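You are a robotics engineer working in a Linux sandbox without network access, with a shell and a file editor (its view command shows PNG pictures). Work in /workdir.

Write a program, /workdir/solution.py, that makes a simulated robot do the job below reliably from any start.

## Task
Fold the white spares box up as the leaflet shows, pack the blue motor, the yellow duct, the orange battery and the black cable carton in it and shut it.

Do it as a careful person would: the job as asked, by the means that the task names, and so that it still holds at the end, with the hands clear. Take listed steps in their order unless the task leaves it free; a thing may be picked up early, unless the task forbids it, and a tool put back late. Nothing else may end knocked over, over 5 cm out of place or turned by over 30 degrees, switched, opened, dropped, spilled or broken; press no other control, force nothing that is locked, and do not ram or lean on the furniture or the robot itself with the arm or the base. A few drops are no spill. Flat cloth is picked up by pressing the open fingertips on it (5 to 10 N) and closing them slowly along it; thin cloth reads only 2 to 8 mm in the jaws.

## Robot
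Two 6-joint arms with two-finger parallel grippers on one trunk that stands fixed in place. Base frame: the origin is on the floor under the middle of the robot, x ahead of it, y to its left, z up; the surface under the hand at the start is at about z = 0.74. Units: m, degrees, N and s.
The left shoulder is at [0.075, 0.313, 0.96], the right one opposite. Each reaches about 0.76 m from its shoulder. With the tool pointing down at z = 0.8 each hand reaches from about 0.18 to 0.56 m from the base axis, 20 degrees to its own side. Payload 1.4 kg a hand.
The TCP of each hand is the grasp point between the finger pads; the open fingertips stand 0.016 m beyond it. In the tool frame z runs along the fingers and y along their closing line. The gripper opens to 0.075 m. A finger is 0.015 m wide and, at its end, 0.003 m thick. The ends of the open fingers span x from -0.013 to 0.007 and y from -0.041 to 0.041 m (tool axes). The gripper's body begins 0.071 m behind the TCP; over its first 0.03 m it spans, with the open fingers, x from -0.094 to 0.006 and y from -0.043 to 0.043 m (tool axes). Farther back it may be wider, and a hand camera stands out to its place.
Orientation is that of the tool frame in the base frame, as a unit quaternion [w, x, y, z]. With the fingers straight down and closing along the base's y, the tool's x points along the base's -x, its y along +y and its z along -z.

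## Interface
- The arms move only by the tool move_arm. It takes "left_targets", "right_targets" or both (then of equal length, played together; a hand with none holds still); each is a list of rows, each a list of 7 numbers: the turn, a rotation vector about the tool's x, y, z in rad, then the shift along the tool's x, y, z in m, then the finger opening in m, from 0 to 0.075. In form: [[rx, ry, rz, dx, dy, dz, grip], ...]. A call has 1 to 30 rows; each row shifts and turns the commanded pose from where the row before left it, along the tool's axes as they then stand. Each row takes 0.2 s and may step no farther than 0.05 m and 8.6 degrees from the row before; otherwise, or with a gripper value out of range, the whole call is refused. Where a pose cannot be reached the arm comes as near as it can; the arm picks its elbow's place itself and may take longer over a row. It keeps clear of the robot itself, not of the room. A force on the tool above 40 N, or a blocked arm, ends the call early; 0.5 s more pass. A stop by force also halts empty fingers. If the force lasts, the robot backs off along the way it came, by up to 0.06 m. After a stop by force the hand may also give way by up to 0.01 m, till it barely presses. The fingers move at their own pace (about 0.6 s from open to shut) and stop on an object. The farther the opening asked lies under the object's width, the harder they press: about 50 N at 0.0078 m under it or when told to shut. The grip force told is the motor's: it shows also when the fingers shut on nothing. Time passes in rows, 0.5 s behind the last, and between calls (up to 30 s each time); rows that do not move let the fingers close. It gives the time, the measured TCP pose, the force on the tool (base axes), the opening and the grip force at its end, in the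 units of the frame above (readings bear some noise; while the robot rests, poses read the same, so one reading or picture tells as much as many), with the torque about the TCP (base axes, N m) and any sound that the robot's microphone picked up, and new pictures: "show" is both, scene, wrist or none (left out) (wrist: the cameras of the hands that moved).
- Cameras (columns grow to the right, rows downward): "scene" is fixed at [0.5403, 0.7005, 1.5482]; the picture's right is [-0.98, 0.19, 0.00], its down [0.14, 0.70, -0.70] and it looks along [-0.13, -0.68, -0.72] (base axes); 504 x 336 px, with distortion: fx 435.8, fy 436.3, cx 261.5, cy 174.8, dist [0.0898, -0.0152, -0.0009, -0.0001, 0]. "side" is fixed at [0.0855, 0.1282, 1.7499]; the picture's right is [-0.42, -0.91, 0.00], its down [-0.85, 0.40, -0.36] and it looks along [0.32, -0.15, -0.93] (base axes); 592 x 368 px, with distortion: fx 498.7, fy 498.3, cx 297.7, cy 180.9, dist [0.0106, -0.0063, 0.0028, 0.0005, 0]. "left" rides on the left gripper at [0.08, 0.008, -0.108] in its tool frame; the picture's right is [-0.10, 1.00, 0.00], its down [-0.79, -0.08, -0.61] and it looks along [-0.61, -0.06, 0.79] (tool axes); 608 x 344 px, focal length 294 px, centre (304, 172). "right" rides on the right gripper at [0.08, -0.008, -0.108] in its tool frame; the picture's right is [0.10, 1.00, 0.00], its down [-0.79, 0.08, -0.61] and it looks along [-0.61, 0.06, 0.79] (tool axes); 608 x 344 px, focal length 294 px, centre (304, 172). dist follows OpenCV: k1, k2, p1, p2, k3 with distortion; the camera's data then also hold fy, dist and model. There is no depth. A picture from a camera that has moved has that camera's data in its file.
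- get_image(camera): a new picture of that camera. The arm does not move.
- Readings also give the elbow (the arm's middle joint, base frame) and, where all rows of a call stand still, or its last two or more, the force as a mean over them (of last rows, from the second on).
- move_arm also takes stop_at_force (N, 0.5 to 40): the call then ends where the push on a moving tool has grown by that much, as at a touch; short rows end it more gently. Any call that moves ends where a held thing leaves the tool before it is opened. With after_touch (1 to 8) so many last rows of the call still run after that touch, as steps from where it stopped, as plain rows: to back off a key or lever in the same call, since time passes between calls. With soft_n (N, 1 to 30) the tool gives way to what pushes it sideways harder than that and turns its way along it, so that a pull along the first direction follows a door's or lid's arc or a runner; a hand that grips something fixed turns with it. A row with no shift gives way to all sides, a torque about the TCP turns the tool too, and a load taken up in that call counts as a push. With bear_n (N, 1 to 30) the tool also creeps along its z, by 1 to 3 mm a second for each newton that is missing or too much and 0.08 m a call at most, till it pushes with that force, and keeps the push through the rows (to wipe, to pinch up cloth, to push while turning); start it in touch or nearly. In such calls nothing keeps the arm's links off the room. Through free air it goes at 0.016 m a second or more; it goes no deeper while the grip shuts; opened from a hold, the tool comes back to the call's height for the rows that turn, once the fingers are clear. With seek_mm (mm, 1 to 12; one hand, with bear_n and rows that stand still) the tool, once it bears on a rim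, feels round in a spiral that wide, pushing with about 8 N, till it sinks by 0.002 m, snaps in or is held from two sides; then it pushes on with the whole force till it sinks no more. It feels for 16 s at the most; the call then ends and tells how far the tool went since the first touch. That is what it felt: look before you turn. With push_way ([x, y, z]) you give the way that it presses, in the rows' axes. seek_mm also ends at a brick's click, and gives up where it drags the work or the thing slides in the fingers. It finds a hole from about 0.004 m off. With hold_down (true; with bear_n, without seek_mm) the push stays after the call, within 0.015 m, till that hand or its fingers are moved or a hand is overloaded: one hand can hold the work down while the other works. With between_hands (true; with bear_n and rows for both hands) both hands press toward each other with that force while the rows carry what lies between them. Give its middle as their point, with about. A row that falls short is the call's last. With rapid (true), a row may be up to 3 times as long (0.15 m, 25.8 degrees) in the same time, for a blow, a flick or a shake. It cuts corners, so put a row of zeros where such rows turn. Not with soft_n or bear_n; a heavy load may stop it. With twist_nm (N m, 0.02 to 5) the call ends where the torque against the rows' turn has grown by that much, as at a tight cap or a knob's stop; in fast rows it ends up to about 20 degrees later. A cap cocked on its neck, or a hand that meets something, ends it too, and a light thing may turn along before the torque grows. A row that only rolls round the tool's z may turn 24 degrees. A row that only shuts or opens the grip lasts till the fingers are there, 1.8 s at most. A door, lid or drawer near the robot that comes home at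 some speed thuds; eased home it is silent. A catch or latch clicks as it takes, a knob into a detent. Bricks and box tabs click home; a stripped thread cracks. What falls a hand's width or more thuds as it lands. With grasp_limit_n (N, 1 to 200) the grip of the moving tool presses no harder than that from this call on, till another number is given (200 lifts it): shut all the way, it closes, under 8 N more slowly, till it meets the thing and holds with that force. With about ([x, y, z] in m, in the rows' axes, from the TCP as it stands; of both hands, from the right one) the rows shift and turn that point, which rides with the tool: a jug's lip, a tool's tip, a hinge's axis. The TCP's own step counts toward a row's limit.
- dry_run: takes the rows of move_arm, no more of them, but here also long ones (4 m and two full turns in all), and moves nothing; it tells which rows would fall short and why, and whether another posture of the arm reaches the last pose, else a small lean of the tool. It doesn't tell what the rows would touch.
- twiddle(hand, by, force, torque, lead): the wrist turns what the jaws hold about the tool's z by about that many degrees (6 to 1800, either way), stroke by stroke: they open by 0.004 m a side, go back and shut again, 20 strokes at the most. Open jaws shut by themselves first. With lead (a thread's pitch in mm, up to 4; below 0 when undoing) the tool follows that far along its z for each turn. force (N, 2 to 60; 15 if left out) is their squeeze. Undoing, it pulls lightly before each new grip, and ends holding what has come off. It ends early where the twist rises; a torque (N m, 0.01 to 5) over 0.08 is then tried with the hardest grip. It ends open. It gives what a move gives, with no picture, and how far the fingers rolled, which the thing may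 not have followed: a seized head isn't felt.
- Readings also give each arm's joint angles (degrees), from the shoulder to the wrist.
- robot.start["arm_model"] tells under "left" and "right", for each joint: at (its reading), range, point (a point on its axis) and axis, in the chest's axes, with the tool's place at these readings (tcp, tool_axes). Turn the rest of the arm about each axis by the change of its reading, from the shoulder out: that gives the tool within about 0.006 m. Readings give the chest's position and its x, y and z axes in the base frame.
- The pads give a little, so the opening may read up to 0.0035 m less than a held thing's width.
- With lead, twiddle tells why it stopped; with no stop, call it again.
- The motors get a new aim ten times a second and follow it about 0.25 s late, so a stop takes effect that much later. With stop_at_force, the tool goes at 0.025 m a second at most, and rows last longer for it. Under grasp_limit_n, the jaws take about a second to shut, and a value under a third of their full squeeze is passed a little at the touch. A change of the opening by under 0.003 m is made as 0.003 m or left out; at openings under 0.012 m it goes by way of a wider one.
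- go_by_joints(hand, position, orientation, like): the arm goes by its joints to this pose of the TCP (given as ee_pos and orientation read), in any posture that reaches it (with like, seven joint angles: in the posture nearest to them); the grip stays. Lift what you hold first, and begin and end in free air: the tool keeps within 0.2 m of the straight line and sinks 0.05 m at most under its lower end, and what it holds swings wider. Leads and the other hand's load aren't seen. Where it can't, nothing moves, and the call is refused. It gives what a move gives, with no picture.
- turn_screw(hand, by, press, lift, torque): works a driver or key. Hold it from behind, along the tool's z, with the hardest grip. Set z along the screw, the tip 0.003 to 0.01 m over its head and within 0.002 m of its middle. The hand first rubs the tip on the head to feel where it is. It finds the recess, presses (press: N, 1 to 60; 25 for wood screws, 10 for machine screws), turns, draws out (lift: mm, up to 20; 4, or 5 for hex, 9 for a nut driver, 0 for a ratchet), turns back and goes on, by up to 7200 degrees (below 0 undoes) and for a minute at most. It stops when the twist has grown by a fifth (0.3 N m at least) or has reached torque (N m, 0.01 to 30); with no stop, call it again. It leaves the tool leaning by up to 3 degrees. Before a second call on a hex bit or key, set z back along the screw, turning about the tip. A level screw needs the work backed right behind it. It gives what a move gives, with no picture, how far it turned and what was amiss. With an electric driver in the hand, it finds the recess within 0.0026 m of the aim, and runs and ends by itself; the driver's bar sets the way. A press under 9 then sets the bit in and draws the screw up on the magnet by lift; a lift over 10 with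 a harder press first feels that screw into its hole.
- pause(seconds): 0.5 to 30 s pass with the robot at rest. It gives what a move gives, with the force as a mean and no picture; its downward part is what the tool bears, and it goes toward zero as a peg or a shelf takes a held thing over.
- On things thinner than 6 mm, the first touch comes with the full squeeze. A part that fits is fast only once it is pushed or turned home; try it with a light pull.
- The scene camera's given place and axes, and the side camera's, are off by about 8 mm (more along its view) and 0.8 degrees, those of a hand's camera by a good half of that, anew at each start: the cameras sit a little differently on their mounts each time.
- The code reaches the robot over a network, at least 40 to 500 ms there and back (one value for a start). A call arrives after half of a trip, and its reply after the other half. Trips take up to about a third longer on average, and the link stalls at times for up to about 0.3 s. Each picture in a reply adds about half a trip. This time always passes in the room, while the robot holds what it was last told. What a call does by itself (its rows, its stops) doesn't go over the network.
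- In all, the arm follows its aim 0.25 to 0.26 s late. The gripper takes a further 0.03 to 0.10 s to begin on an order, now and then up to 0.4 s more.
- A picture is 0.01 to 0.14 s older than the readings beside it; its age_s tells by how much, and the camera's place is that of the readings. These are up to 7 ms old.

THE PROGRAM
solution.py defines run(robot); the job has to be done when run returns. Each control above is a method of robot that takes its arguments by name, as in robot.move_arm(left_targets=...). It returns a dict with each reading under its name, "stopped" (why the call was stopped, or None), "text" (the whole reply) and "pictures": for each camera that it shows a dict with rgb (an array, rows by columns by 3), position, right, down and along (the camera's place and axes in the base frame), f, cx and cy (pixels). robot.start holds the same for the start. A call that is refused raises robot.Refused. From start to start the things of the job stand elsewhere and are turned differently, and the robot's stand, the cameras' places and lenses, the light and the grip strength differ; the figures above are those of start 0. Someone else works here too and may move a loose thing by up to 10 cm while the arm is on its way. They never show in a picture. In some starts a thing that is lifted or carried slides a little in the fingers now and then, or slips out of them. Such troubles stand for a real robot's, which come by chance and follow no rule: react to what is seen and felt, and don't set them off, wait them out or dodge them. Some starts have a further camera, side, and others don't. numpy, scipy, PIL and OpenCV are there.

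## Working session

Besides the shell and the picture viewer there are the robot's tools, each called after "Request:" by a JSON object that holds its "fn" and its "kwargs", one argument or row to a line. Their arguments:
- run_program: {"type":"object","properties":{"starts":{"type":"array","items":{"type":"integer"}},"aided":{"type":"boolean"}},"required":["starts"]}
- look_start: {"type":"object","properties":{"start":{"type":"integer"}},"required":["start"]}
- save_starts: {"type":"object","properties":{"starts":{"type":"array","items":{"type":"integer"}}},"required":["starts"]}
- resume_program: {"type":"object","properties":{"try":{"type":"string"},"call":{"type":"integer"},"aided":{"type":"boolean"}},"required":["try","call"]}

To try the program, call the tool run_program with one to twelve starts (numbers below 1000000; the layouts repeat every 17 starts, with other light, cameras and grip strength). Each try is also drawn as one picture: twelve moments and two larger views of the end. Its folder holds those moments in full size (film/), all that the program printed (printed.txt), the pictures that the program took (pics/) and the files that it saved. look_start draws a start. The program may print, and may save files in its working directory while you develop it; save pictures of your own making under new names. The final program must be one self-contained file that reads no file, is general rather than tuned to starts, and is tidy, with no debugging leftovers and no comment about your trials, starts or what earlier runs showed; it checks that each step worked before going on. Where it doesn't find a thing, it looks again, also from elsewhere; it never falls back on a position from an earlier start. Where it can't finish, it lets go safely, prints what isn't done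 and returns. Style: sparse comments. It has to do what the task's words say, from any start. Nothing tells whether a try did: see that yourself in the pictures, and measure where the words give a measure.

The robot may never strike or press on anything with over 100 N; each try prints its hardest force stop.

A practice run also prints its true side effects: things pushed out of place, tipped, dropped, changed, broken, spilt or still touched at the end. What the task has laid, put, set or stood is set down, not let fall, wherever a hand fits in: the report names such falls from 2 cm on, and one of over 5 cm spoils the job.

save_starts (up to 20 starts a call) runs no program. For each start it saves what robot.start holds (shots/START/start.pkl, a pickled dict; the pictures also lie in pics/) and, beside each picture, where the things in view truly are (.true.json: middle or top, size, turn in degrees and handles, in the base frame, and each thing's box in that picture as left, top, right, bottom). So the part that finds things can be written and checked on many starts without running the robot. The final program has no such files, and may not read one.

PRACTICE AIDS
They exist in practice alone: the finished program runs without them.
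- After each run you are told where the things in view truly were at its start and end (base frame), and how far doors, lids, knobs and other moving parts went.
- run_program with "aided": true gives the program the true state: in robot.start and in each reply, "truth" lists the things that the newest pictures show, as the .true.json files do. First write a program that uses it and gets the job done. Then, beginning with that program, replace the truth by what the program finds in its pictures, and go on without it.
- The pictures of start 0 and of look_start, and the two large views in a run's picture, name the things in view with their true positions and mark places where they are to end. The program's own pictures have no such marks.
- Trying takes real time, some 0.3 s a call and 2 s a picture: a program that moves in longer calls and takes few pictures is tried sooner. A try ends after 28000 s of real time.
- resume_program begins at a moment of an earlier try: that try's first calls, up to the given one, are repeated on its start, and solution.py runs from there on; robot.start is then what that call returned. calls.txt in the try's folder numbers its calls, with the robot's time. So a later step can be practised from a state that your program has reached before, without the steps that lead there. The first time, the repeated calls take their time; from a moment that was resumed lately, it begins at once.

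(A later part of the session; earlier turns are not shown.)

```bash
cd /workdir; cat dev/p.py; cat src/c_box.py
```

```text
_prise = prise_side
def prise_side(rig, name):
    if rig.rehearsing: return _prise(rig, name)
    for name in SIDES:
        crease, far = rig.box.hinge(name), rig.box.hinge(opposite(name))
        hand, holder, hold = rig.facing(far), rig.facing(crease), fingers(crease, 15, at(crease, (0, 21, 1.5)))
        def way(angle, out, height, inward=0, across=0, down=0):
            edge = far @ turn(X, angle, (0, -203, 0))
            for slant in range(least, 50, 2):
                way = fingers(edge, slant, at(edge, (0, out, height)), 30, edge[:3, :3] @ (0, -inward, across) - down * Z, 15)
                if hand.joints(way.pose)[3] < LIMITS[3, 1] - 6:
                    used.append(slant)
                    return way
            return way
        least, used = 10, []
        try:
            rig.travel({hand: up(way(0, 50, 0), 65), holder: up(hold, 65)})
            press(rig, {holder: hold}, 20)
            for least, N in ((10, 3.5), (2, 3.5), (2, 7), (10, 7), (24, 7), (24, 3.5), (-6, 7), (40, 5)):
                used = []
                if min(hand.slack(way(a, 45, 0)) for a in (0, 14)) < 3: log('  TRY', name, hand.name, least, N, 'unreachable'); continue
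                close_in(rig, hand, way(0, 50, 6))
                rig.move({hand: [way(0, 50, -1.5), way(0, 49, -1.5, down=5)]}, 25)
                height = felt(hand, far, 15)[2]
                work(rig, hand, [way(0, 41.5, height, N + 1, 0, 2)], 20)
                e = felt(hand, far, 15); out = []
                for angles_ in ((2,), (5,), (9, 13)):
                    work(rig, hand, [way(angle, 41.5, height, N, 0.5) for angle in angles_], 60)
                    b = TRUTH['white spares box']
                    out.append(f"{b['tilt']}/{1000 * b['centre'][2] - 741:.0f} N{-hand.push() @ far[:3, 1]:.1f}")
                log('  TRY', name, hand.name, least, sorted(set(used)), N, 'edge', e, round(height, 1), *out, felt(hand, far @ turn(X, 13, (0, -203, 0)), 15))
                work(rig, hand, [way(4, 41.5, height + 2, 1.5), way(3, 54, height + 2)], 100)
                t = true_box(); rig.box = rig.box.moved(rig.gauge @ t.pose); far = rig.box.hinge(opposite(name))
            lift(rig, hand, holder)
        except Trouble as t:
            log('trouble', t); let_go(rig)
        look(rig)
    raise SystemExit

# ---- the box: x runs along the front wall, y toward the lid, z up from the table ----

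CARD = 3.0
Panel = namedtuple('Panel', 'parent hinge out outline')


def whole(half):
    return half + [(-x, y) for x, y in half[::-1]]


def sided(name, parent, hinge, out, outline):
    return {word + name: Panel(parent.format(word), (s * hinge[0], hinge[1]), (s * out[0], out[1]),
                               [(s * x, y) for x, y in outline][::s]) for word, s in (('left ', -1), ('right ', 1))}


PANELS = {
    'base': Panel(None, (0, 0), (0, 0), whole([(101.5, -59.2), (101.5, 59.1)])),
    **sided('side', 'base', (101.5, 0), (1, 0), [(101.5, -56), (143, -56), (143, 56), (101.5, 56)]),
    **sided('front ear', '{}side', (122, -56), (0, -1), [(104.5, -56), (104.5, -109), (131, -109), (141, -90), (141, -56)]),
    **sided('back ear', '{}side', (122, 56), (0, 1), [(141, 56), (141, 83), (130.5, 103), (105, 103), (105, 56)]),
    'front wall': Panel('base', (0, -59.2), (0, -1), whole([(103, -100.1), (103, -59.2)])),
    'wall top': Panel('front wall', (0, -100.1), (0, -1), whole([(98, -106.9), (98.5, -100.1)])),
    'inner wall': Panel('wall top', (0, -106.9), (0, -1),
                        whole([(38.5, -146), (40.5, -149.5), (71, -149.5), (73, -146), (96, -146), (98, -106.9)])),
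    'back wall': Panel('base', (0, 59.1), (0, 1), whole([(102, 59.1), (102, 100.2)])),
    'lid': Panel('back wall', (0, 100.2), (0, 1), whole([(97, 100.2), (97, 208.3)])),
    **sided('wing', 'lid', (97, 154), (1, 0), [(97, 106.5), (103, 108), (110, 112.5), (119.5, 123), (130, 142), (130, 188), (97, 202)]),
    'flap': Panel('lid', (0, 208.3), (0, 1), whole([(91.5, 208.3), (80, 240.5)])),
}


NAMES = list(PANELS)
SIDES, WINGS = ['left side', 'right side'], ['left wing', 'right wing']
FRONT_EARS, BACK_EARS = ['left front ear', 'right front ear'], ['left back ear', 'right back ear']
FRONT, TOP = ['front wall', 'wall top', 'inner wall'], ['back wall', 'lid', 'flap']


def flat_map():
    """Which panel lies at each half millimetre of the flat blank."""
    cells = np.full((1000, 1000), -1, np.int16)
    for k, panel in enumerate(PANELS.values()):
        cv2.fillPoly(cells, [np.int32(np.round(2 * np.array(panel.outline) + 500))], k)
    return cells


FLAT = flat_map()


def panel_at(points):
    cells = np.clip(np.nan_to_num(2 * points[..., :2] + 500.5), 0, 999).astype(int)
    return FLAT[cells[..., 1], cells[..., 0]]


def rims():
    """Points round every panel, with their panel and their outward normal."""
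    rows = []
    for k, panel in enumerate(PANELS.values()):
        corners = np.c_[panel.outline, np.zeros(len(panel.outline))]
        sense = np.sign(np.cross(corners, np.roll(corners, -1, 0))[:, 2].sum())
        for a, b in zip(corners, np.roll(corners, -1, 0)):
            count = int(np.linalg.norm(b - a) / 5)
            rows += [(k, a + (b - a) * (i + 0.5) / count, sense * np.cross(unit(b - a), Z)) for i in range(count)]
    return map(np.array, zip(*rows))


RIM_PANEL, RIM, RIM_OUT = rims()
RIM_CUT = panel_at(RIM + 0.8 * RIM_OUT) < 0
EXTENT = np.array([(np.min(p.outline, 0), np.max(p.outline, 0)) for p in PANELS.values()])


class Box:
    def __init__(self, pose, angles=()):
        self.pose = pose
        self.angles = {name: 0.0 for name in NAMES[1:]} | dict(angles)
        sheets = {'base': pose}
        for name, angle in self.angles.items():
            parent, hinge, (x, y), _ = PANELS[name]
            sheets[name] = sheets[parent] @ turn((y, -x, 0), angle, (*hinge, CARD / 2))
        self.sheets = np.array(list(sheets.values()))

    def bent(self, angles):
        return Box(self.pose, self.angles | angles)

    def moved(self, pose):
        return Box(pose, self.angles)

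    def crease(self, name):
        """A panel's frame in the middle of its crease: x along the crease, y out along the panel, z to its inner face."""
        _, hinge, (x, y), _ = PANELS[name]
        return self.sheets[NAMES.index(name)] @ frame(np.array([[y, x, 0], [-x, y, 0], [0, 0, 1]]), (*hinge, CARD / 2))

    def hinge(self, name):
        """The same, were the panel not bent."""
        return self.crease(name) @ turn(X, -self.angles[name])

    def placed(self, panels, points):
        """Where points of the flat blank lie now."""
        return np.einsum('nij,nj->ni', self.sheets[panels, :3, :3], points) + self.sheets[panels, :3, 3]

    def local(self, points):
        """The points as each panel sees them, in the frame of the flat blank."""
        return (np.atleast_2d(points) - self.sheets[:, None, :3, 3]) @ self.sheets[:, :3, :3]

    def hits(self, eye, points):
        """For each panel and point: at which share of the way the line of sight meets the panel."""
        start, end = self.local(eye), self.local(points)
        share = (CARD * (start[..., 2] > 0) - start[..., 2]) / (end[..., 2] - start[..., 2] + 1e-9)
        met = panel_at(start + share[..., None] * (end - start)) == np.arange(len(NAMES))[:, None]
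        return np.where(met & (share > 0), share, np.inf)

    def distance(self, points, without=()):
        local = self.local(points)
        beside = np.maximum(EXTENT[:, :1] - local[..., :2], local[..., :2] - EXTENT[:, 1:]).clip(0)
        squares = (beside ** 2).sum(2) + (local[..., 2] - CARD / 2) ** 2
        return np.sqrt(squares[[name not in without for name in NAMES]].min(0)) - CARD / 2

    def rim(self):
        return self.placed(RIM_PANEL, RIM)


def spot(x, y, yaw=0):
    return shift(x, y, TABLE) @ turn(Z, yaw)


def where(pose):
    return np.array([*pose[:2, 3], heading(pose[:3, 0])])
```

```bash
cd /workdir; for s in 17 18 19 20 21 22 23 25 27; do echo "--- $s"; awk '/stage 2 /,/stage 5 /' runs/072_start$s/log.txt | grep -vE "pressed|edge|^      " | cut -c1-170 | sed -e 's/share //' -e 's/  */ /g' | head -40; done
```

```text
--- 17
== 136.2 stage 2 raise the sides | cpu 25
 136.2 raise the sides 0.81
 162.5 top [ 3.6 19. 6.1]
 171.4 look [438.3 71.5 100.9] 0.97 off [-0.2 -2. -0.3] LS 7/7 RS 2/1
 198.7 top [-5.9 37.9 -2.8]
 206.8 look [437.5 72. 101.3] 0.97 off [-0.5 -1.1 0.1] LS 10/10 RS 9/8
 224.5 scoop [-1.9 39.8 0.6]
 228.8 over [ -1.9 -27.8 19.1]
 241.0 look [438.1 73.1 101.5] 0.90 off [ 0.5 -1.9 0.3] LS 85/86 LF -24/-24 LB -23/-24
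 ! stopped 260.1 stopped in row 10 (left hand): the force on the tool passed its limit at 40 N (the readings are from after the stop); th
 263.1 scoop [ 5.5 38.6 2.3]
 267.4 over [ 3. -24.5 19.8]
 279.8 look [437.9 71.2 101.3] 0.84 off [-0.4 -1.5 0.2] RS 87/88 RF -34/-34 RB -35/-34
 279.8 raise the sides 0.81
 301.9 over [ 5.5 -15.2 8. ]
 314.1 look [437.7 71. 101.3] 0.85 off [-0.6 -1.4 0.1] LS 87/87 LF -23/-24 LB -23/-24
 335.4 over [ -1.4 -30.4 14.2]
 348.0 look [437.5 71.2 101.3] 0.85 off [-0.3 -1.1 0.2] RS 94/94 RF -41/-42 RB -43/-42
 348.0 move to [414. 10. 90.] swing (left left side 1 15)
 371.7 look [413.3 10. 90.1] 0.85 off [ 0.8 -0.8 -0.1] 
 371.7 raise the sides 0.76
 392.7 over [ 4.3 -10.5 8. ]
 404.9 look [413.9 9.2 90. ] 0.84 off [ 1. -1.4 -0.1] LS 86/87 LF -24/-24 LB -23/-24
 404.9 raise the sides 0.76
 426.8 over [ 4. -13. 8.7]
 438.9 look [414. 9.1 90. ] 0.86 off [ 0.8 -1.5 -0.2] LS 89/89 LF -25/-25 LB -24/-25
== 438.9 stage 3 fold in the ears of the left side | cpu 48
 438.9 fold in the ears of the left side 1
 492.4 crimp 9.3
 501.0 look [413.3 8.9 90.1] 0.81 off [ 0.6 -1.8 -0.1] LS 82/83 LF 96/96 LB 92/91
== 501.0 stage 4 fold in the ears of the right side | cpu 51
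 501.0 fold in the ears of the right side 0.83
>> Trying to fold in the ears of the right side: the fingers missed the right back ear.
 539.5 look [413.2 7.6 90. ] 0.80 off [-0.6 -1.7 -0.2] RS 81/82 RF -42/-42 RB -23/-23
 539.5 fold in the ears of the right side 1
 592.8 crimp 8.4
 601.6 look [413.1 8. 90.1] 0.80 off [-0.2 -2.6 -0.1] RS 85/86 RF 96/95 RB 91/91
== 601.6 stage 5 roll in the front wall | cpu 56
--- 18
== 150.5 stage 2 raise the sides | cpu 32
 150.5 raise the sides 0.81
 173.4 top [ 1.2 40.2 -1.1]
 181.6 look [418.8 80.2 69.4] 0.97 off [ 0.6 -0.1 -0.3] LS 10/10 RS 2/1
 202.9 top [-3. 35.8 -3.9]
 210.8 look [416.4 79.5 69.6] 0.96 off [-0.2 -0.1 -1. ] LS 14/13 RS 10/9
 ! stopped 226.5 stopped in row 10 (right hand): the force on the tool passed its limit at 40 N (the readings are from after the stop); t
 229.3 scoop [-0.2 43. 3.1]
 233.4 over [ 0.5 -19.7 19.9]
 244.7 look [416.6 79.9 69.6] 0.91 off [ 1.2 0.2 -1. ] LS 85/86 LF -25/-26 LB -26/-26
 261.2 scoop [ 6.3 40.2 0.5]
 265.3 over [ 5.8 -21.8 17.6]
 277.1 look [416.8 79.2 69.5] 0.88 off [-0.4 -0.5 -1.1] RS 88/89 RF -38/-37 RB -39/-37
 277.1 raise the sides 0.81
 295.1 over [ -0.8 -30.3 16. ]
 306.6 look [416.8 79.2 69.6] 0.89 off [ 0.6 -0.2 -1. ] LS 93/94 LF -41/-41 LB -40/-41
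== 306.6 stage 3 fold in the ears of the left side | cpu 43
 306.6 fold in the ears of the left side 1
 354.7 crimp 9.2
 363.1 look [416.9 78.9 69.4] 0.88 off [-0.6 -0.7 -0.2] LS 87/87 LF 94/93 LB 92/91
== 363.1 stage 4 fold in the ears of the right side | cpu 46
 363.1 move to [392. 10. 90.] swing (left left side 1 15)
 386.7 look [397.8 8.9 90.2] 0.81 off [-0.6 0.4 -0.4] 
 386.7 fold in the ears of the right side 1
 433.6 crimp 9.5
 441.6 look [396.7 9.9 90.7] 0.81 off [-0.7 -0.5 -0.9] RS 82/82 RF 61/60 RB 90/90
 441.6 fold in the ears of the right side 1
 461.9 crimp 8.6
 469.9 look [396.8 10.1 90.7] 0.81 off [-0.5 -0.6 -0.9] RS 86/86 RF 93/93 RB 90/89
== 469.9 stage 5 roll in the front wall | cpu 53
--- 19
== 137.6 stage 2 raise the sides | cpu 35
 137.6 move to [392. 10. 90.] shove (120 10)
 161.2 look [445. 9.5 90.2] 0.96 off [-0.3 1.5 0.3] 
 161.2 raise the sides 0.81
 182.7 top [ 0.4 17.2 4.8]
 189.9 look [446.4 9.6 90. ] 0.96 off [-0.2 0.1 0.1] LS 6/5 RS 1/1
 210.6 top [-1.3 40.8 -1.7]
 217.5 look [446.4 10.1 90.4] 0.96 off [-0.7 -0.9 0.5] LS 8/8 RS 8/9
 231.9 scoop [-2.5 41.1 3.3]
 235.9 over [ -1.7 -24.3 22.6]
 246.9 look [446.8 10.2 90.5] 0.82 off [ 0.4 -1.3 0.6] LS 87/88 LF -37/-36 LB -37/-36
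 259.8 scoop [ 1.2 38.8 1.4]
 263.9 over [ 0.6 -23.2 19.8]
 274.9 look [448.2 9.8 90.4] 0.73 off [ 0. -2.7 0.5] RS 85/86 RF 3/-31 RB -31/-31
 274.9 raise the sides 0.81
 290.6 over [ 2.8 -29.7 15.6]
 301.7 look [447.9 8.5 90.3] 0.70 off [-1.3 -2.5 0.4] LS 94/94 LF -43/-42 RF 3/-31 LB -43/-42
 316.1 over [ 0.5 -32.2 15.5]
 327.2 look [449.1 9.2 90.4] 0.60 off [-0.7 -3.6 0.4] RS 92/94 RF -41/-41 RB -40/-41
== 327.2 stage 3 fold in the ears of the left side | cpu 57
 327.2 move to [392. 10. 90.] swing (left left side 1 15)
 346.9 look [390.4 10.2 89.8] 0.60 off [-0.8 -1.9 -0.1] 
 346.9 fold in the ears of the left side 1
 389.7 crimp 8.6
 397.3 look [390.4 11. 89.8] 0.56 off [ 0.1 -2.9 -0.1] LS 87/88 LF 90/89 LB 91/90
== 397.3 stage 4 fold in the ears of the right side | cpu 68
 397.3 fold in the ears of the right side 1
 444.6 crimp 9.2
 452.2 look [391.4 11.1 89.6] 0.62 off [ 0.2 -2.9 -0.3] RS 89/89 RF 95/95 RB 90/90
== 452.2 stage 5 roll in the front wall | cpu 71
--- 20
== 137.1 stage 2 raise the sides | cpu 26
 137.1 move to [392. 10. -90.] shove (120 10)
 152.4 look [407.8 24.6 -82. ] 0.97 off [-0.1 0.7 0.1] 
 152.4 raise the sides 0.81
 173.3 top [-5.8 28.7 2.8]
 181.0 look [407.2 22.7 -82. ] 0.97 off [0.7 0.1 0.1] LS 8/8 RS 2/1
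 202.2 top [ 5.1 38.2 -4.6]
 209.4 look [406.8 22.9 -82. ] 0.97 off [0.6 0.6 0.1] LS 11/11 RS 8/8
 224.2 scoop [-2.6 55.5 3.1]
 228.2 over [ -2.2 -23.3 21.2]
 239.6 look [406.8 22.9 -82. ] 0.82 off [0.6 0.7 0. ] LS 87/89 LF -37/-37 LB -36/-37
 254.0 scoop [-3.7 40.7 2.3]
 258.0 over [ -3. -25.4 21.5]
 268.8 look [406.9 23. -82. ] 0.78 off [0.5 0.7 0.1] RS 87/88 RF -37/-36 RB -36/-36
 268.8 raise the sides 0.81
 286.2 over [ 0.9 -28.4 14.2]
 297.4 look [405.8 23.3 -82. ] 0.82 off [ 0.1 -0.3 0.1] LS 94/94 LF -44/-43 LB -42/-43
 314.7 over [ 0.8 -25.6 13.2]
 325.6 look [405.8 22.3 -81.9] 0.76 off [0.2 0.7 0.2] RS 94/94 RF -43/-42 RB -42/-42
== 325.6 stage 3 fold in the ears of the left side | cpu 45
 325.6 fold in the ears of the left side 0.99
 ! stopped 348.2 stopped in row 18 (right hand): the force on the tool passed its limit at 40 N (the readings are from after the stop); t
 374.2 crimp 8.8
 381.9 look [400.2 24. -76.8] 0.75 off [0.6 1. 0.2] LS 81/82 LF 88/87 LB 53/53
 381.9 fold in the ears of the left side 1
 400.4 crimp 8.3
 408.3 look [399.1 24.3 -76.7] 0.76 off [0.3 1. 0.3] LS 92/92 LF 87/87 LB 42/42
 408.3 move to [392. 10. -90.] swing (left left side -1 15)
 430.9 look [395.8 9.4 -89.8] 0.77 off [ 0. -0.3 0.2] 
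 430.9 fold in the ears of the left side 1
 448.8 crimp 9.2
 456.8 look [396.2 8.8 -89.9] 0.76 off [0.6 0.2 0.1] LS 91/92 LF 88/87 LB 59/59
 456.8 fold in the ears of the left side 1
 474.8 crimp 10.4
 482.5 look [396.2 9.4 -90. ] 0.75 off [0. 0.1 0. ] LS 91/92 LF 88/87 LB 68/70
 482.5 move to [370. 10. -90.] swing (left left side -1 15)
 504.4 look [372.4 8.6 -89.7] 0.74 off [-0.2 -0.7 0.4] 
 504.4 move to [370. 10. -90.] swing (left left side -1 15)
 525.3 look [373.9 10.7 -89.6] 0.74 off [-0.3 -0.2 0.4] 
 525.3 move to [370. 10. -90.] swing (left left side -1 15)
--- 21
== 220.0 stage 2 raise the sides | cpu 43
 220.0 move to [392. 10. -90.] shove (150 10)
 238.2 look [409.6 -7.6 -96.3] 0.97 off [ 1. 0.6 -0.2] 
 238.2 raise the sides 0.81
 261.0 top [-2.9 24.1 13.1]
 269.2 look [409.6 -8.7 -96.3] 0.97 off [ 1.2 0.5 -0.2] LS 8/8 RS 2/1
 294.0 top [-2.7 37.8 -3.6]
 301.5 look [409.5 -8.7 -96.5] 0.97 off [1.1 0.5 0.6] LS 11/12 RS 9/9
 319.6 scoop [-1.2 39.3 2.3]
 323.8 over [ -1.4 -21.2 19.8]
 335.6 look [409.7 -8.9 -96.6] 0.77 off [1.4 0.7 0.5] LS 85/86 LF -30/-29 LB -28/-29
 351.7 scoop [-2.8 40.6 2.3]
 355.9 over [ -2.4 -23.9 21.1]
 367.6 look [408.9 -9.3 -96.4] 0.71 off [1.7 1. 0.7] RS 89/89 RF -37/-36 RB -36/-36
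 367.6 raise the sides 0.85
 388.6 over [ -2. -30.8 15.7]
 400.5 look [408.8 -8.2 -96.5] 0.70 off [1.6 0.8 0.6] LS 93/94 LF -43/-42 LB -42/-42
== 400.5 stage 3 fold in the ears of the left side | cpu 62
 400.5 move to [392. 10. -90.] swing (left left side -1 15)
 422.6 look [394.9 10. -89.5] 0.68 off [ 1.5 -0.3 0.6] 
 422.6 fold in the ears of the left side 0.94
 469.6 crimp 9.0
 477.9 look [392.4 11.7 -88. ] 0.73 off [0.8 0.1 0.1] LS 90/91 LF 91/90 LB 91/92
== 477.9 stage 4 fold in the ears of the right side | cpu 67
 477.9 fold in the ears of the right side 1
 526.9 crimp 9.3
 535.4 look [392.8 12.2 -87.5] 0.71 off [0.4 0.6 0.6] RS 84/84 RF 92/91 RB 92/93
== 535.4 stage 5 roll in the front wall | cpu 71
--- 22
== 142.2 stage 2 raise the sides | cpu 41
 142.2 move to [326. 10. -90.] shove (150 10)
 159.2 look [307.7 24.2 -85.4] 0.97 off [ 0.4 -1.8 -0.1] 
 159.2 raise the sides 0.35
 178.9 top [ 1.5 42. -0.7]
 185.9 look [307.7 24.8 -85.2] 0.97 off [-0.1 -0.7 0.1] LS 10/10 RS 2/1
 205.6 top [-0.7 35.4 -3.1]
 212.6 look [307.4 24.6 -85.3] 0.97 off [ 0.1 -1. -0.1] LS 14/13 RS 9/9
 225.8 scoop [-1.9 46.2 1.9]
 229.9 over [ -2.2 -21. 19.9]
 240.9 look [307.1 24.2 -85.4] 0.88 off [ 0.5 -1.4 -0.1] LS 86/86 LF -32/-32 LB -31/-32
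 254.3 scoop [-3.8 39.4 1.5]
 258.4 over [ -2.6 -21.2 19.4]
 269.4 look [307. 24.5 -85.4] 0.82 off [ 0.1 -1.4 -0.1] RS 83/84 RF -17/-16 RB -16/-16
 269.4 move to [326. 10. -90.] swing (left right side 1 15)
 292.4 look [325.4 11.2 -90.4] 0.85 off [ 0.5 -1. -0.1] 
 292.4 raise the sides 0.81
 304.5 over [ 0.5 -29.7 15.5]
 315.5 look [325. 11.7 -90.4] 0.84 off [-0. -1.3 -0.1] LS 93/94 LF -40/-40 LB -40/-40
 332.0 over [ -1.7 -30. 20.3]
 342.6 look [324.7 10.2 -90.3] 0.82 off [ 0.5 -1.7 -0. ] RS 92/93 RF -41/-40 RB -40/-40
== 342.6 stage 3 fold in the ears of the left side | cpu 64
 342.6 move to [392. 10. 90.] swing (left left side -1 15)
 365.1 look [ 312.4 8.2 -153.6] 0.89 off [ 0.7 -0.9 -0.3] 
 365.1 move to [392. 10. 90.] swing (right left side 1 15)
 388.4 look [389.2 9.8 90.2] 0.82 off [-0.6 1.1 0.5] 
 388.4 fold in the ears of the left side 1
 433.1 crimp 9.4
 440.7 look [388.8 9.7 89.7] 0.86 off [ 0.4 0.6 -0. ] LS 87/88 LF 94/94 LB 91/90
== 440.7 stage 4 fold in the ears of the right side | cpu 73
 440.7 fold in the ears of the right side 1
 482.7 crimp 8.7
 490.3 look [388.1 9.7 89.6] 0.85 off [-0.7 0.3 -0.1] RS 88/89 RF 96/95 RB 91/90
== 490.3 stage 5 roll in the front wall | cpu 75
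--- 23
== 147.1 stage 2 raise the sides | cpu 25
 147.1 raise the sides 0.81
 168.5 top [-4.9 15.8 6.5]
 176.5 look [ 368.7 -67.9 -108.5] 0.96 off [-0.8 -0.4 -0.1] LS 5/5 RS 2/1
 199.5 top [-0.8 40.4 -6.8]
 207.1 look [ 368.4 -68.5 -108.6] 0.96 off [-0.1 -0.5 -0.2] LS 9/8 RS 9/9
 219.9 scoop [ 1.8 41.1 2.1]
 224.0 over [ 1.5 -24.9 22.3]
 235.7 look [ 368.6 -68.2 -108.7] 0.90 off [ 0.4 -0.1 0.7] LS 88/89 LF -38/-38 LB -38/-38
 ! stopped 251.9 stopped in row 10 (right hand): the force on the tool passed its limit at 40 N (the readings are from after the stop); t
 254.8 scoop [-4.5 48.4 3. ]
 258.9 over [ -1.6 -19.7 19.6]
 270.5 look [ 368.9 -68.5 -108.8] 0.89 off [0.6 0.2 0.6] RS 87/87 RF -34/-34 RB -33/-34
 270.5 raise the sides 0.86
 285.4 over [ -3.2 -33.4 16.2]
 297.0 look [ 369. -68.7 -108.7] 0.87 off [0.8 0.4 0.7] RS 94/94 RF -43/-42 RB -42/-42
== 297.0 stage 3 fold in the ears of the left side | cpu 37
 297.0 move to [392. 10. -90.] swing (left left side -1 15)
 320.4 look [391.4 12. -90.2] 0.82 off [ 0. -1. 0.3] 
 320.4 fold in the ears of the left side 1
 367.8 crimp 10.0
 375.8 look [388.8 14.3 -88.4] 0.81 off [ 0.8 -0.7 0.1] LS 84/84 LF 90/89 LB 56/56
 375.8 fold in the ears of the left side 1
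 395.8 crimp 9.2
 403.8 look [388.3 14.8 -88.4] 0.82 off [ 0.3 -0.2 -0. ] LS 86/86 LF 90/89 LB 91/92
== 403.8 stage 4 fold in the ears of the right side | cpu 45
 403.8 fold in the ears of the right side 0.88
 450.0 crimp 8.7
 458.1 look [388.3 15.1 -88.3] 0.82 off [-0.1 -1.2 0.1] RS 89/89 RF 91/91 RB 94/94
== 458.1 stage 5 roll in the front wall | cpu 48
--- 25
== 133.3 stage 2 raise the sides | cpu 27
 133.3 move to [370. 10. -80.] shove (120 10)
 152.1 look [353.9 13.8 -79.4] 0.97 off [ 0.4 -1.2 -0.5] 
 152.1 raise the sides 0.81
 175.2 top [ 2. 42. -3.2]
 183.4 look [353.4 13.5 -79.2] 0.97 off [-0.4 -1.6 -0.4] LS 8/8 RS 2/1
 205.7 top [ 3.3 38.3 -1.5]
 213.5 look [353.5 13.7 -79.2] 0.97 off [-0.4 -0.5 -0.4] LS 12/12 RS 9/9
 228.7 scoop [ 3.3 54.9 5.1]
 232.8 over [ 2.1 -19.3 20.3]
 244.3 look [352.8 13.7 -79.4] 0.86 off [ 0.4 -1.3 -0.5] LS 87/88 LF -35/-34 LB -35/-34
 ! stopped 264.0 stopped in row 10 (right hand): the force on the tool passed its limit at 40 N (the readings are from after the stop); t
 266.9 scoop [-3.7 42.3 2.9]
 271.1 over [ -1.9 -21.4 20.9]
 283.1 look [352.8 12.7 -79.3] 0.82 off [ 0.7 -0.3 -0.4] RS 87/88 RF -36/-35 RB -35/-35
 283.1 raise the sides 0.81
 303.1 over [ -2.2 -12.1 10.8]
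 314.5 look [352.2 14.2 -79.4] 0.83 off [ 0.1 -0.8 -0.5] LS 93/93 LF -40/-39 LB -39/-39
 332.5 over [ 4. -26.5 14.5]
 344.4 look [352.8 12.2 -79.3] 0.83 off [ 1.1 -0.5 -0.5] RS 94/94 RF -43/-42 RB -42/-42
== 344.4 stage 3 fold in the ears of the left side | cpu 46
 344.4 move to [370. 10. -80.] swing (left left side -1 15)
 371.4 look [376.2 14.4 -79.9] 0.83 off [-0.1 -0.8 -0.1] FL -3/0?
 371.4 fold in the ears of the left side 1
 422.5 crimp 9.0
 431.1 look [374.6 15.6 -79.3] 0.82 off [ 0.8 -0.6 -0.4] LS 89/89 LF 91/91 LB 94/95 FL -4/0?
== 431.1 stage 4 fold in the ears of the right side | cpu 52
 431.1 fold in the ears of the right side 1
 483.0 crimp 10.1
 491.3 look [374.8 15. -79.2] 0.82 off [ 0.4 -0.3 -0.3] RS 89/90 RF 92/91 RB 95/95 FL -5/0?
== 491.3 stage 5 roll in the front wall | cpu 54
--- 27
== 160.3 stage 2 raise the sides | cpu 37
 160.3 move to [326. -18. -90.] shove (120 20)
 177.2 look [302.7 -56.8 -85.2] 0.97 off [ 0.3 -1. 0.9] 
 177.2 move to [326. -18. -90.] shove (120 20)
 194.7 look [326.6 -26.8 -88.7] 0.97 off [-0.6 -1. 0.3] 
 194.7 raise the sides 0.81
 218.6 top [-5.3 18.5 5. ]
 226.3 look [326.2 -27.5 -88.5] 0.97 off [ 0.1 -1.4 0.5] LS 7/7 RS 2/1
 247.5 top [ 1.8 40.4 -2.6]
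 254.8 look [325.5 -27.2 -88.7] 0.96 off [-0.3 -1.2 0.3] LS 10/10 RS 9/9
 270.8 scoop [ 4.7 41.4 3.6]
 275.0 over [ 2.3 -19.2 20.2]
 286.2 look [325.5 -27.3 -88.7] 0.80 off [-0.2 -1.2 0.3] LS 85/87 LF -32/-32 LB -31/-32
 304.5 scoop [-3.8 40.2 1.8]
 308.7 over [ -2.1 -21.1 19.2]
 320.3 look [325.8 -27.2 -88.7] 0.74 off [-0.3 -0.9 0.3] RS 87/88 RF -35/-35 RB -35/-35
 320.3 raise the sides 0.81
 338.0 over [ 0.3 -31.9 17. ]
 349.3 look [325.9 -26.6 -88.8] 0.75 off [ 0.2 -0.8 0.2] LS 94/94 LF -43/-42 LB -43/-42
 367.6 over [ 0.6 -29. 14.3]
 379.2 look [325.7 -27.3 -88.7] 0.74 off [-0.1 -1. 0.3] RS 94/94 RF -42/-42 RB -43/-42
== 379.2 stage 3 fold in the ears of the left side | cpu 60
 379.2 move to [ 326. -46. -100.] swing (left left side -1 15)
 405.4 look [ 325.6 -48.5 -100.2] 0.76 off [ 1.2 -0.8 0.8] 
 405.4 fold in the ears of the left side 0.69
 451.7 crimp 8.8
 459.5 look [ 325.8 -47.4 -100.4] 0.77 off [ 0.1 -0.8 0.7] LS 87/89 LF 91/91 LB 91/91
== 459.5 stage 4 fold in the ears of the right side | cpu 68
 459.5 move to [326. 10. -80.] swing (left right side 1 15)
 482.9 look [330.8 10.4 -79.8] 0.73 off [-1. -0.7 0.2] 
 482.9 fold in the ears of the right side 0.46
 528.5 crimp 8.4
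 536.6 look [330.3 8.6 -79.8] 0.75 off [-0.4 -2.3 0.2] RS 89/89 RF 91/90 RB 94/94
== 536.6 stage 5 roll in the front wall | cpu 74
```

```bash
cd /workdir; for s in 17 18 19 21 ; do echo "--- $s"; awk '/stage 5 /,/stage 10 /' runs/072_start$s/log.txt | grep -vE "pressed|edge|^      |snap" | cut -c1-170 | sed -e 's/share //' -e 's/  */ /g' | head -64; done
```

```text
--- 17
== 601.6 stage 5 roll in the front wall | cpu 56
 601.6 move to [432. 20. -18.] swing (left left side 1 30)
 631.4 look [430.8 19.7 -17.8] 0.87 off [-0.1 1.5 0. ] 
 631.4 roll in the front wall 0.69
 666.1 look [430.4 23.3 -17.6] 0.86 off [0.6 1.2 0.2] LB 92/91 RB 92/91? FW 19/19 WT 1/1 IW -1/-0
 689.3 scoop [-0.8 82.3 -0.6]
 699.3 curl [ 1.5 -8. 44.3] 35.1
 705.4 down [ 0.4 -9.1 -0.5]
 708.9 squeezed [ 0.4 -0.5 2. ] 8.4
 713.1 light [ 2.5 -57.2 10.1] 9.3
 ! 715.9 heard: click, click
 715.9 latch [ 1.7 -58.4 0.8] 9.3
 726.4 look [430.3 22.8 -17.6] 0.79 off [1.3 2. 0.3] RF 90/115? LB 91/91 RB 92/91?
== 726.4 stage 6 raise the lid | cpu 65
 726.4 move to [412. -10. -10.] swing (left front wall 1 15)
 752.0 look [411. -9.2 -9.7] 0.80 off [1. 2.8 0.1] RF 90/115?
 752.0 raise the lid 0.58
 791.7 look [409.4 -18.7 -9.3] 0.78 off [ 1. -0.7 -0.5] RF 90/115? LB 86/91 RB 89/90? BW 49/45 LID -0/5 FL 0/-1
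== 791.7 stage 7 fold the left wing | cpu 69
 791.7 fold the left wing 0.39
 831.4 wing 2.3
 846.6 look [408.5 -25.3 -9.6] 0.79 off [ 1.9 -0.2 0.2] RF 90/115? LB 87/90 BW 42/43 LID 5/4 LW 90/90 FL 0/-1
== 846.6 stage 8 fold the right wing | cpu 72
 846.6 move to [365. -30. 32.] swing (left front wall 1 15)
 875.0 look [368.7 -30.5 31.9] 0.76 off [ 1.7 0.7 -0.2] RF 90/115?
 875.0 fold the right wing 1
 904.6 wing 2.0
 918.3 look [367.1 -30. 32. ] 0.75 off [ 1.8 -0.1 -0.2] RF 90/115? BW 43/43 LID 5/4 RW 89/90 FL -5/-1
== 918.3 stage 9 fold the flap | cpu 75
 918.3 move to [380. 0. -15.] swing (left front wall 1 15)
 945.2 look [380.5 0.9 -15. ] 0.81 off [ 0.7 1. -0.2] RF 90/115?
 945.2 fold the flap 0.75
 984.7 look [378.6 -6.5 -15.2] 0.81 off [ 0.9 0.6 -0.4] RF 90/115? BW 31/32 LID 5/4 LW 91/90 RW 89/90 FL 50/54
== 984.7 stage 10 pack the black cable carton | cpu 78
--- 18
== 469.9 stage 5 roll in the front wall | cpu 53
 469.9 move to [410. 48. -18.] swing (left left side 1 30)
 500.7 look [412.7 51.9 -17.9] 0.91 off [-0.1 0.2 -0.5] 
 500.7 roll in the front wall 0.60
 532.7 look [414.3 50.9 -18.8] 0.92 off [ 0.5 0.4 -0.4] LB 93/91 RB 91/89? FW 20/20 WT 2/1 IW -1/0
 550.3 scoop [ 0.9 74.7 5.8]
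 558.9 curl [ 0.1 -16.2 46.1] 35.2
 562.9 down [ 0.4 -15.3 44.5]
 563.9 down [ 1.9 -14.5 41.1]
 ! stopped 565.4 stopped in row 2 (right hand): the arm was blocked (hand on something outside); the commanded pose is now the measured o
 ! stopped 568.5 stopped in row 11 (right hand): the arm was blocked (hand on something outside); the commanded pose is now the measured 
 ! stopped 571.6 stopped in row 11 (right hand): the arm was blocked (hand on something outside); the commanded pose is now the measured 
 ! stopped 574.7 stopped in row 11 (right hand): the arm was blocked (hand on something outside); the commanded pose is now the measured 
>> Trying to roll in the front wall: stopped in row 11 (right hand): the arm was blocked (hand on something outside); the commanded pose is now the measured one.
 585.7 look [413.7 93.5 -19.4] 0.73 off [1.1 1.2 0. ] RF 92/120? LB 92/91 RB 91/89 FW 51/52? WT 41/36 IW 12/17
 585.7 move to [388. 20. -18.] swing (left left side 1 15)
 622.8 look [394. 10.1 -18.1] 0.84 off [-0.7 1.5 -0.7] WT 40/36 IW 12/17
 622.8 roll in the front wall 0.73
 ! stopped 640.5 stopped in row 1 (right hand): the force on the tool passed its limit at 40 N (the readings are from after the stop); th
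 643.3 scoop [-2.9 79.8 2. ]
 652.6 curl [ -5.7 -58.5 24. ] 35.4
 656.5 down [ -4.7 -46.1 4.3]
 659.4 squeezed [ -5.4 -34.9 2.7] 0.00
 667.9 look [389.2 -6.1 -21.4] 0.72 off [-0.7 1.3 -1. ] LB 92/91 RB 91/89? FW 53/53 WT 51/53 IW 28/28
 667.9 roll in the front wall 0.75
 ! stopped 693.3 stopped in row 3 (right hand): the force on the tool passed its limit at 40 N (the readings are from after the stop); th
 697.0 scoop [ 0.9 81.6 2.9]
 705.7 curl [ -4. -13. 43.4] 34.9
 709.7 down [-1.9 -6.4 38.8]
 710.8 down [-1.9 -5.8 38.2]
 ! stopped 712.1 stopped in row 2 (right hand): the force on the tool passed its limit at 40 N (the readings are from after the stop); th
 714.9 down [ 1.8 11.2 4.9]
 718.0 squeezed [-0.1 1.5 6.7] 0.00
 726.6 look [385.1 -5.2 -22.1] 0.79 off [-0.4 0.3 -0.7] LB 92/91 RB 91/89? FW 11/14 WT 104/85 IW 30/27
 726.6 move to [388. 20. -18.] swing (left left side 1 15)
 762.0 look [391.4 8.3 -18.5] 0.85 off [-0.1 0.9 -0.2] FW 11/15 WT 104/84 IW 30/27
 762.0 move to [388. 20. -18.] swing (left left side 1 15)
 789.8 look [395.1 10.4 -17.6] 0.86 off [-0.3 0.8 -0.2] FW 11/15 WT 105/84 IW 31/27
 789.8 move to [388. 20. -18.] swing (left left side 1 15)
 816.6 look [392.8 11.7 -18.1] 0.80 off [-0.8 1. -0.7] FW 12/15 WT 107/84 IW 34/27
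 816.6 move to [388. 20. -18.] swing (left left side 1 15)
 844.0 look [392.5 10.9 -17.8] 0.83 off [-1. 1.1 -0.4] FW 11/15 WT 110/84 IW 35/27
 844.0 move to [388. 20. -18.] swing (left left side 1 15)
 ! stopped 858.7 stopped in row 2 (left hand): the force on the tool passed its limit at 40 N (the readings are from after the stop); the
>> Trying to roll in the front wall: stopped in row 2 (left hand): the force on the tool passed its limit at 40 N (the readings are from after the stop); the commanded po
 868.5 look [395.8 9.4 -17.2] 0.81 off [0.3 1.1 0.1] FW 10/15 WT 110/84 IW 34/27
 868.5 move to [388. 20. -18.] swing (right left side -1 15)
 890.5 look [389.4 23.4 -17.9] 0.82 off [ 1. 1.3 -0.5] LF 90/93? LB 94/90 FW 10/15 WT 110/84 IW 34/27
 890.5 roll in the front wall 0.73
 908.0 scoop [-0.5 77.8 6.9]
 916.7 curl [ -5.5 -50. 20.9] 33.7
 920.9 down [ 0.9 -32.1 4. ]
 923.8 squeezed [ -0.3 -14.6 3.4] 0.00
 932.0 look [389.3 23.4 -17.8] 0.86 off [ 0.6 2.2 -0.5] LF 89/93 LB 93/90 RB 91/89? FW 9/14 WT 77/70 IW 60/22
 932.0 move to [366. 20. -18.] swing (right left side -1 15)
 962.5 look [367.2 22.8 -17.7] 0.84 off [ 0.9 0.9 -0.4] LF 90/93? FW 9/14 WT 77/70 IW 59/22
 962.5 roll in the front wall 0.77
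 980.0 scoop [-1.6 79.8 4.8]
 988.9 curl [ -7.2 -51.3 21.3] 33.8
 992.8 down [ -0.7 -31.7 4.3]
 995.7 squeezed [ -3.2 -14.7 3.4] 0.00
 1004.5 look [365.4 21.8 -17.7] 0.83 off [ 0.1 0.7 -0.3] LB 93/90 RB 91/89? FW 13/14 WT 74/69 IW 62/21
 1004.5 move to [432. 20. -18.] swing (right left side -1 15)
 1029.2 look [433.2 20.7 -18.1] 0.88 off [ 0.2 -0.2 -0.7] WT 74/69 IW 61/21
--- 19
== 452.2 stage 5 roll in the front wall | cpu 71
 452.2 move to [410. 20. -18.] swing (left left side 1 15)
 477.7 look [412.7 24.5 -17.7] 0.71 off [1. 1. 0.4] 
 477.7 roll in the front wall 0.91
 506.4 look [411.6 25.2 -17.6] 0.71 off [0.9 0.7 0.5] LB 91/90 RB 92/90? FW 18/19 WT 2/1 IW -1/0
 521.4 scoop [-4.4 78.2 5.8]
 529.5 curl [ -1.4 -14.7 27. ] 35.0
 ! stopped 531.8 stopped in row 3 (right hand): the held thing left the tool; the commanded pose is now the measured one
 536.3 down [-4.4 -7.2 4.6]
 539.0 squeezed [-2.9 0.8 5. ] 8.3
 542.3 light [ 2.7 -58.3 17.7] 9.2
 ! 543.5 heard: click, click
 544.7 latch [ 4. -59.8 5.6] 9.2
 553.6 look [410.9 23.5 -17.3] 0.67 off [ 1.2 1. -0.2] LF 90/94? RF 90/95? LB 88/90 RB 92/90?
== 553.6 stage 6 raise the lid | cpu 79
 553.6 move to [390. -10. 10.] swing (left front wall 1 15)
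 575.2 look [392.6 -5.7 10.4] 0.71 off [2.4 1. 0.5] RF 90/95?
 575.2 raise the lid 0.91
 608.8 look [390.2 -5.4 11.2] 0.64 off [ 1.5 -1.7 0.3] RF 90/95? LB 90/90 RB 89/90? BW 43/45 LID 14/12 FL 0/2
== 608.8 stage 7 fold the left wing | cpu 84
 608.8 move to [436. -55. 0.] swing (right front wall 1 15)
 628.1 look [440. -58.1 -0.2] 0.61 off [ 1.6 -3. -0.1] RF 90/95?
 628.1 fold the left wing 1
 655.8 wing 2.0
 670.0 look [439.7 -57.8 1.2] 0.66 off [ 2.3 -0.7 0.3] RF 90/95? BW 39/39 LID 11/11 LW 89/89 FL -0/-1
== 670.0 stage 8 fold the right wing | cpu 88
 670.0 move to [387. -30. 32.] swing (right front wall 1 15)
 687.9 look [387. -32.5 31.9] 0.65 off [ 1.2 -1.2 0. ] RF 90/95?
 687.9 fold the right wing 1
 713.5 wing 2.3
 725.6 look [387.6 -32.1 32.3] 0.64 off [ 1.8 -1.1 0.4] RF 90/95? BW 36/36 LID 12/12 RW 91/91 FL -4/-1
== 725.6 stage 9 fold the flap | cpu 91
 725.6 move to [380. 0. -15.] swing (left front wall 1 15)
 747.5 look [380.8 0.3 -14.3] 0.60 off [ 1.2 0.7 -0.2] RF 90/95?
 747.5 fold the flap 1
 776.8 look [380.9 1.2 -14.1] 0.58 off [1.3 0.6 0. ] RF 90/95? BW 30/30 LID 10/9 LW 89/89 RW 90/91 FL 53/56
== 776.8 stage 10 pack the black cable carton | cpu 98
--- 21
== 535.4 stage 5 roll in the front wall | cpu 71
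 535.4 move to [410. 20. -28.] swing (left left side -1 15)
 562.8 look [412. 22.7 -27.6] 0.74 off [ 0.2 -0.8 0.5] 
 562.8 roll in the front wall 0.86
 598.1 look [410.1 24.9 -27. ] 0.73 off [ 1. -0.2 0.1] LB 92/92 RB 94/93? FW 21/20 WT 2/1 IW -3/-0
 619.2 scoop [-1.8 76.6 5.9]
 629.2 curl [ -1.2 -14.9 31.9] 34.4
 ! stopped 633.2 stopped in row 1 (right hand): the held thing left the tool; the commanded pose is now the measured one
 637.9 down [-4.4 -8.8 2.8]
 641.0 squeezed [-3.6 -0.5 3.7] 8.4
 646.4 light [ 4.1 -58.7 6.3] 9.0
 649.0 latch [ 5.1 -60.1 5.7] 9.0
 654.6 light [ 3.6 -57.5 16.5] 8.7
 657.3 latch [ 6.6 -60.7 16.6] 8.7
 658.7 latch [ 5.1 -62.4 15.5] 8.7
 660.0 latch [ 3.5 -64.3 10.7] 8.7
 666.7 light [ 4.9 -57.8 20. ] 9.0
 669.3 latch [ 6.8 -60.2 19.5] 9.0
 670.7 latch [ 5.4 -63. 17.5] 9.0
 ! 672.0 heard: click, click
 672.0 latch [ 3.9 -64.5 13. ] 9.0
 684.2 look [409. 24.6 -26.7] 0.74 off [0.6 0.4 0.4] RF 90/96? LB 90/91 RB 92/92? WT 82/78 IW 97/101
== 684.2 stage 6 raise the lid | cpu 79
 684.2 move to [368. -10. 10.] swing (left front wall 1 15)
>> Trying to raise the lid: the fingers missed the wall.
 704.8 look [409.2 24.9 -26.5] 0.73 off [0.7 0.7 0.5] RF 90/96? WT 82/78 IW 97/101
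 704.8 move to [368. -10. 10.] swing (right front wall 1 15)
>> Trying to raise the lid: the fingers missed the wall.
 ! 722.3 left hand out of reach, approached as far as the arm can: row 1 (row 1: joint 4 at its end (1 is at the shoulder); short by 0.01 m and 4.0 degrees)
>> Trying to raise the lid: the arm fell short.
 ! 723.2 left hand out of reach, approached as far as the arm can: row 1 (row 1: joint 4 at its end (1 is at the shoulder); short by 0.006 m and 3.0 degrees)
 ! 724.9 left hand out of reach, approached as far as the arm can: row 1 (row 1: joint 4 at its end (1 is at the shoulder); short by 0.01 m and 3.0 degrees)
>> Trying to raise the lid: the arm fell short.
 ! 725.9 left hand out of reach, approached as far as the arm can: row 1 (row 1: joint 4 at its end (1 is at the shoulder); short by 0.005 m and 3.0 degrees)
 ! 727.5 left hand out of reach, approached as far as the arm can: row 1 (row 1: joint 4 at its end (1 is at the shoulder); short by 0.009 m and 3.0 degrees)
>> Trying to raise the lid: the arm fell short.
 ! 728.4 left hand out of reach, approached as far as the arm can: row 1 (row 1: joint 4 at its end (1 is at the shoulder); short by 0.004 m and 3.0 degrees)
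 ! 729.9 left hand out of reach, approached as far as the arm can: row 1 (row 1: joint 4 at its end (1 is at the shoulder); short by 0.009 m and 3.0 degrees)
>> Trying to raise the lid: the arm fell short.
 ! 730.9 left hand out of reach, approached as far as the arm can: row 1 (row 1: joint 4 at its end (1 is at the shoulder); short by 0.004 m and 3.0 degrees)
 ! 732.5 left hand out of reach, approached as far as the arm can: row 1 (row 1: joint 4 at its end (1 is at the shoulder); short by 0.006 m and 4.0 degrees)
>> Trying to raise the lid: the arm fell short.
 ! 733.5 left hand out of reach, approached as far as the arm can: row 1 (row 1: joint 4 at its end (1 is at the shoulder); short by 0.004 m and 3.0 degrees)
 ! 735.0 left hand out of reach, approached as far as the arm can: row 1 (row 1: joint 4 at its end (1 is at the shoulder); short by 0.005 m and 4.0 degrees)
 ! 735.0 right hand out of reach, approached as far as the arm can: row 1 (row 1: the arm can't take that pose from this posture; short by 0.048 m and 4.0 degrees)
>> Trying to raise the lid: the arm fell short.
 ! 736.1 left hand out of reach, approached as far as the arm can: row 1 (row 1: joint 4 at its end (1 is at the shoulder); short by 0.003 m and 3.0 degrees)
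 ! 736.1 right hand out of reach, approached as far as the arm can: row 1 (row 1: the arm can't take that pose from this posture; short by 0.021 m and 2.0 degrees)
 ! 737.7 left hand out of reach, approached as far as the arm can: row 1 (row 1: joint 4 at its end (1 is at the shoulder); short by 0.005 m and 4.0 degrees)
 ! 737.7 right hand out of reach, approached as far as the arm can: row 1 (row 1: the arm can't take that pose from this posture; short by 0.034 m and 3.0 degrees)
>> Trying to raise the lid: the arm fell short.
 ! 738.6 left hand out of reach, approached as far as the arm can: row 1 (row 1: joint 4 at its end (1 is at the shoulder); short by 0.003 m and 3.0 degrees)
 ! 738.6 right hand out of reach, approached as far as the arm can: row 1 (row 1: joint 4 at its end (1 is at the shoulder); short by 0.018 m and 2.0 degrees)
 ! 740.2 left hand out of reach, approached as far as the arm can: row 1 (row 1: joint 4 at its end (1 is at the shoulder); short by 0.004 m and 5.0 degrees)
 ! 740.2 right hand out of reach, approached as far as the arm can: row 1 (row 1: the arm can't take that pose from this posture; short by 0.019 m and 1.0 degrees)
>> Trying to raise the lid: the arm fell short.
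 ! 741.1 left hand out of reach, approached as far as the arm can: row 1 (row 1: joint 4 at its end (1 is at the shoulder); short by 0.002 m and 3.0 degrees)
 ! 741.1 right hand out of reach, approached as far as the arm can: row 1 (row 1: the arm can't take that pose from this posture; short by 0.01 m and 1.0 degrees)
 ! 742.1 left hand out of reach, approached as far as the arm can: row 1 (row 1: joint 4 at its end (1 is at the shoulder); short by 0.006 m and 4.0 degrees)
>> Trying to raise the lid: the arm fell short.
 ! 743.3 left hand out of reach, approached as far as the arm can: row 1 (row 1: joint 4 at its end (1 is at the shoulder); short by 0.002 m and 3.0 degrees)
 ! 744.9 left hand out of reach, approached as far as the arm can: row 1 (row 1: joint 4 at its end (1 is at the shoulder); short by 0.005 m and 4.0 degrees)
>> Trying to raise the lid: the arm fell short.
 ! 747.6 right hand out of reach, approached as far as the arm can: row 2 (row 2: joint 5, 6 at its end (1 is at the shoulder); short by 0.011 m and 2.0 degrees)
```

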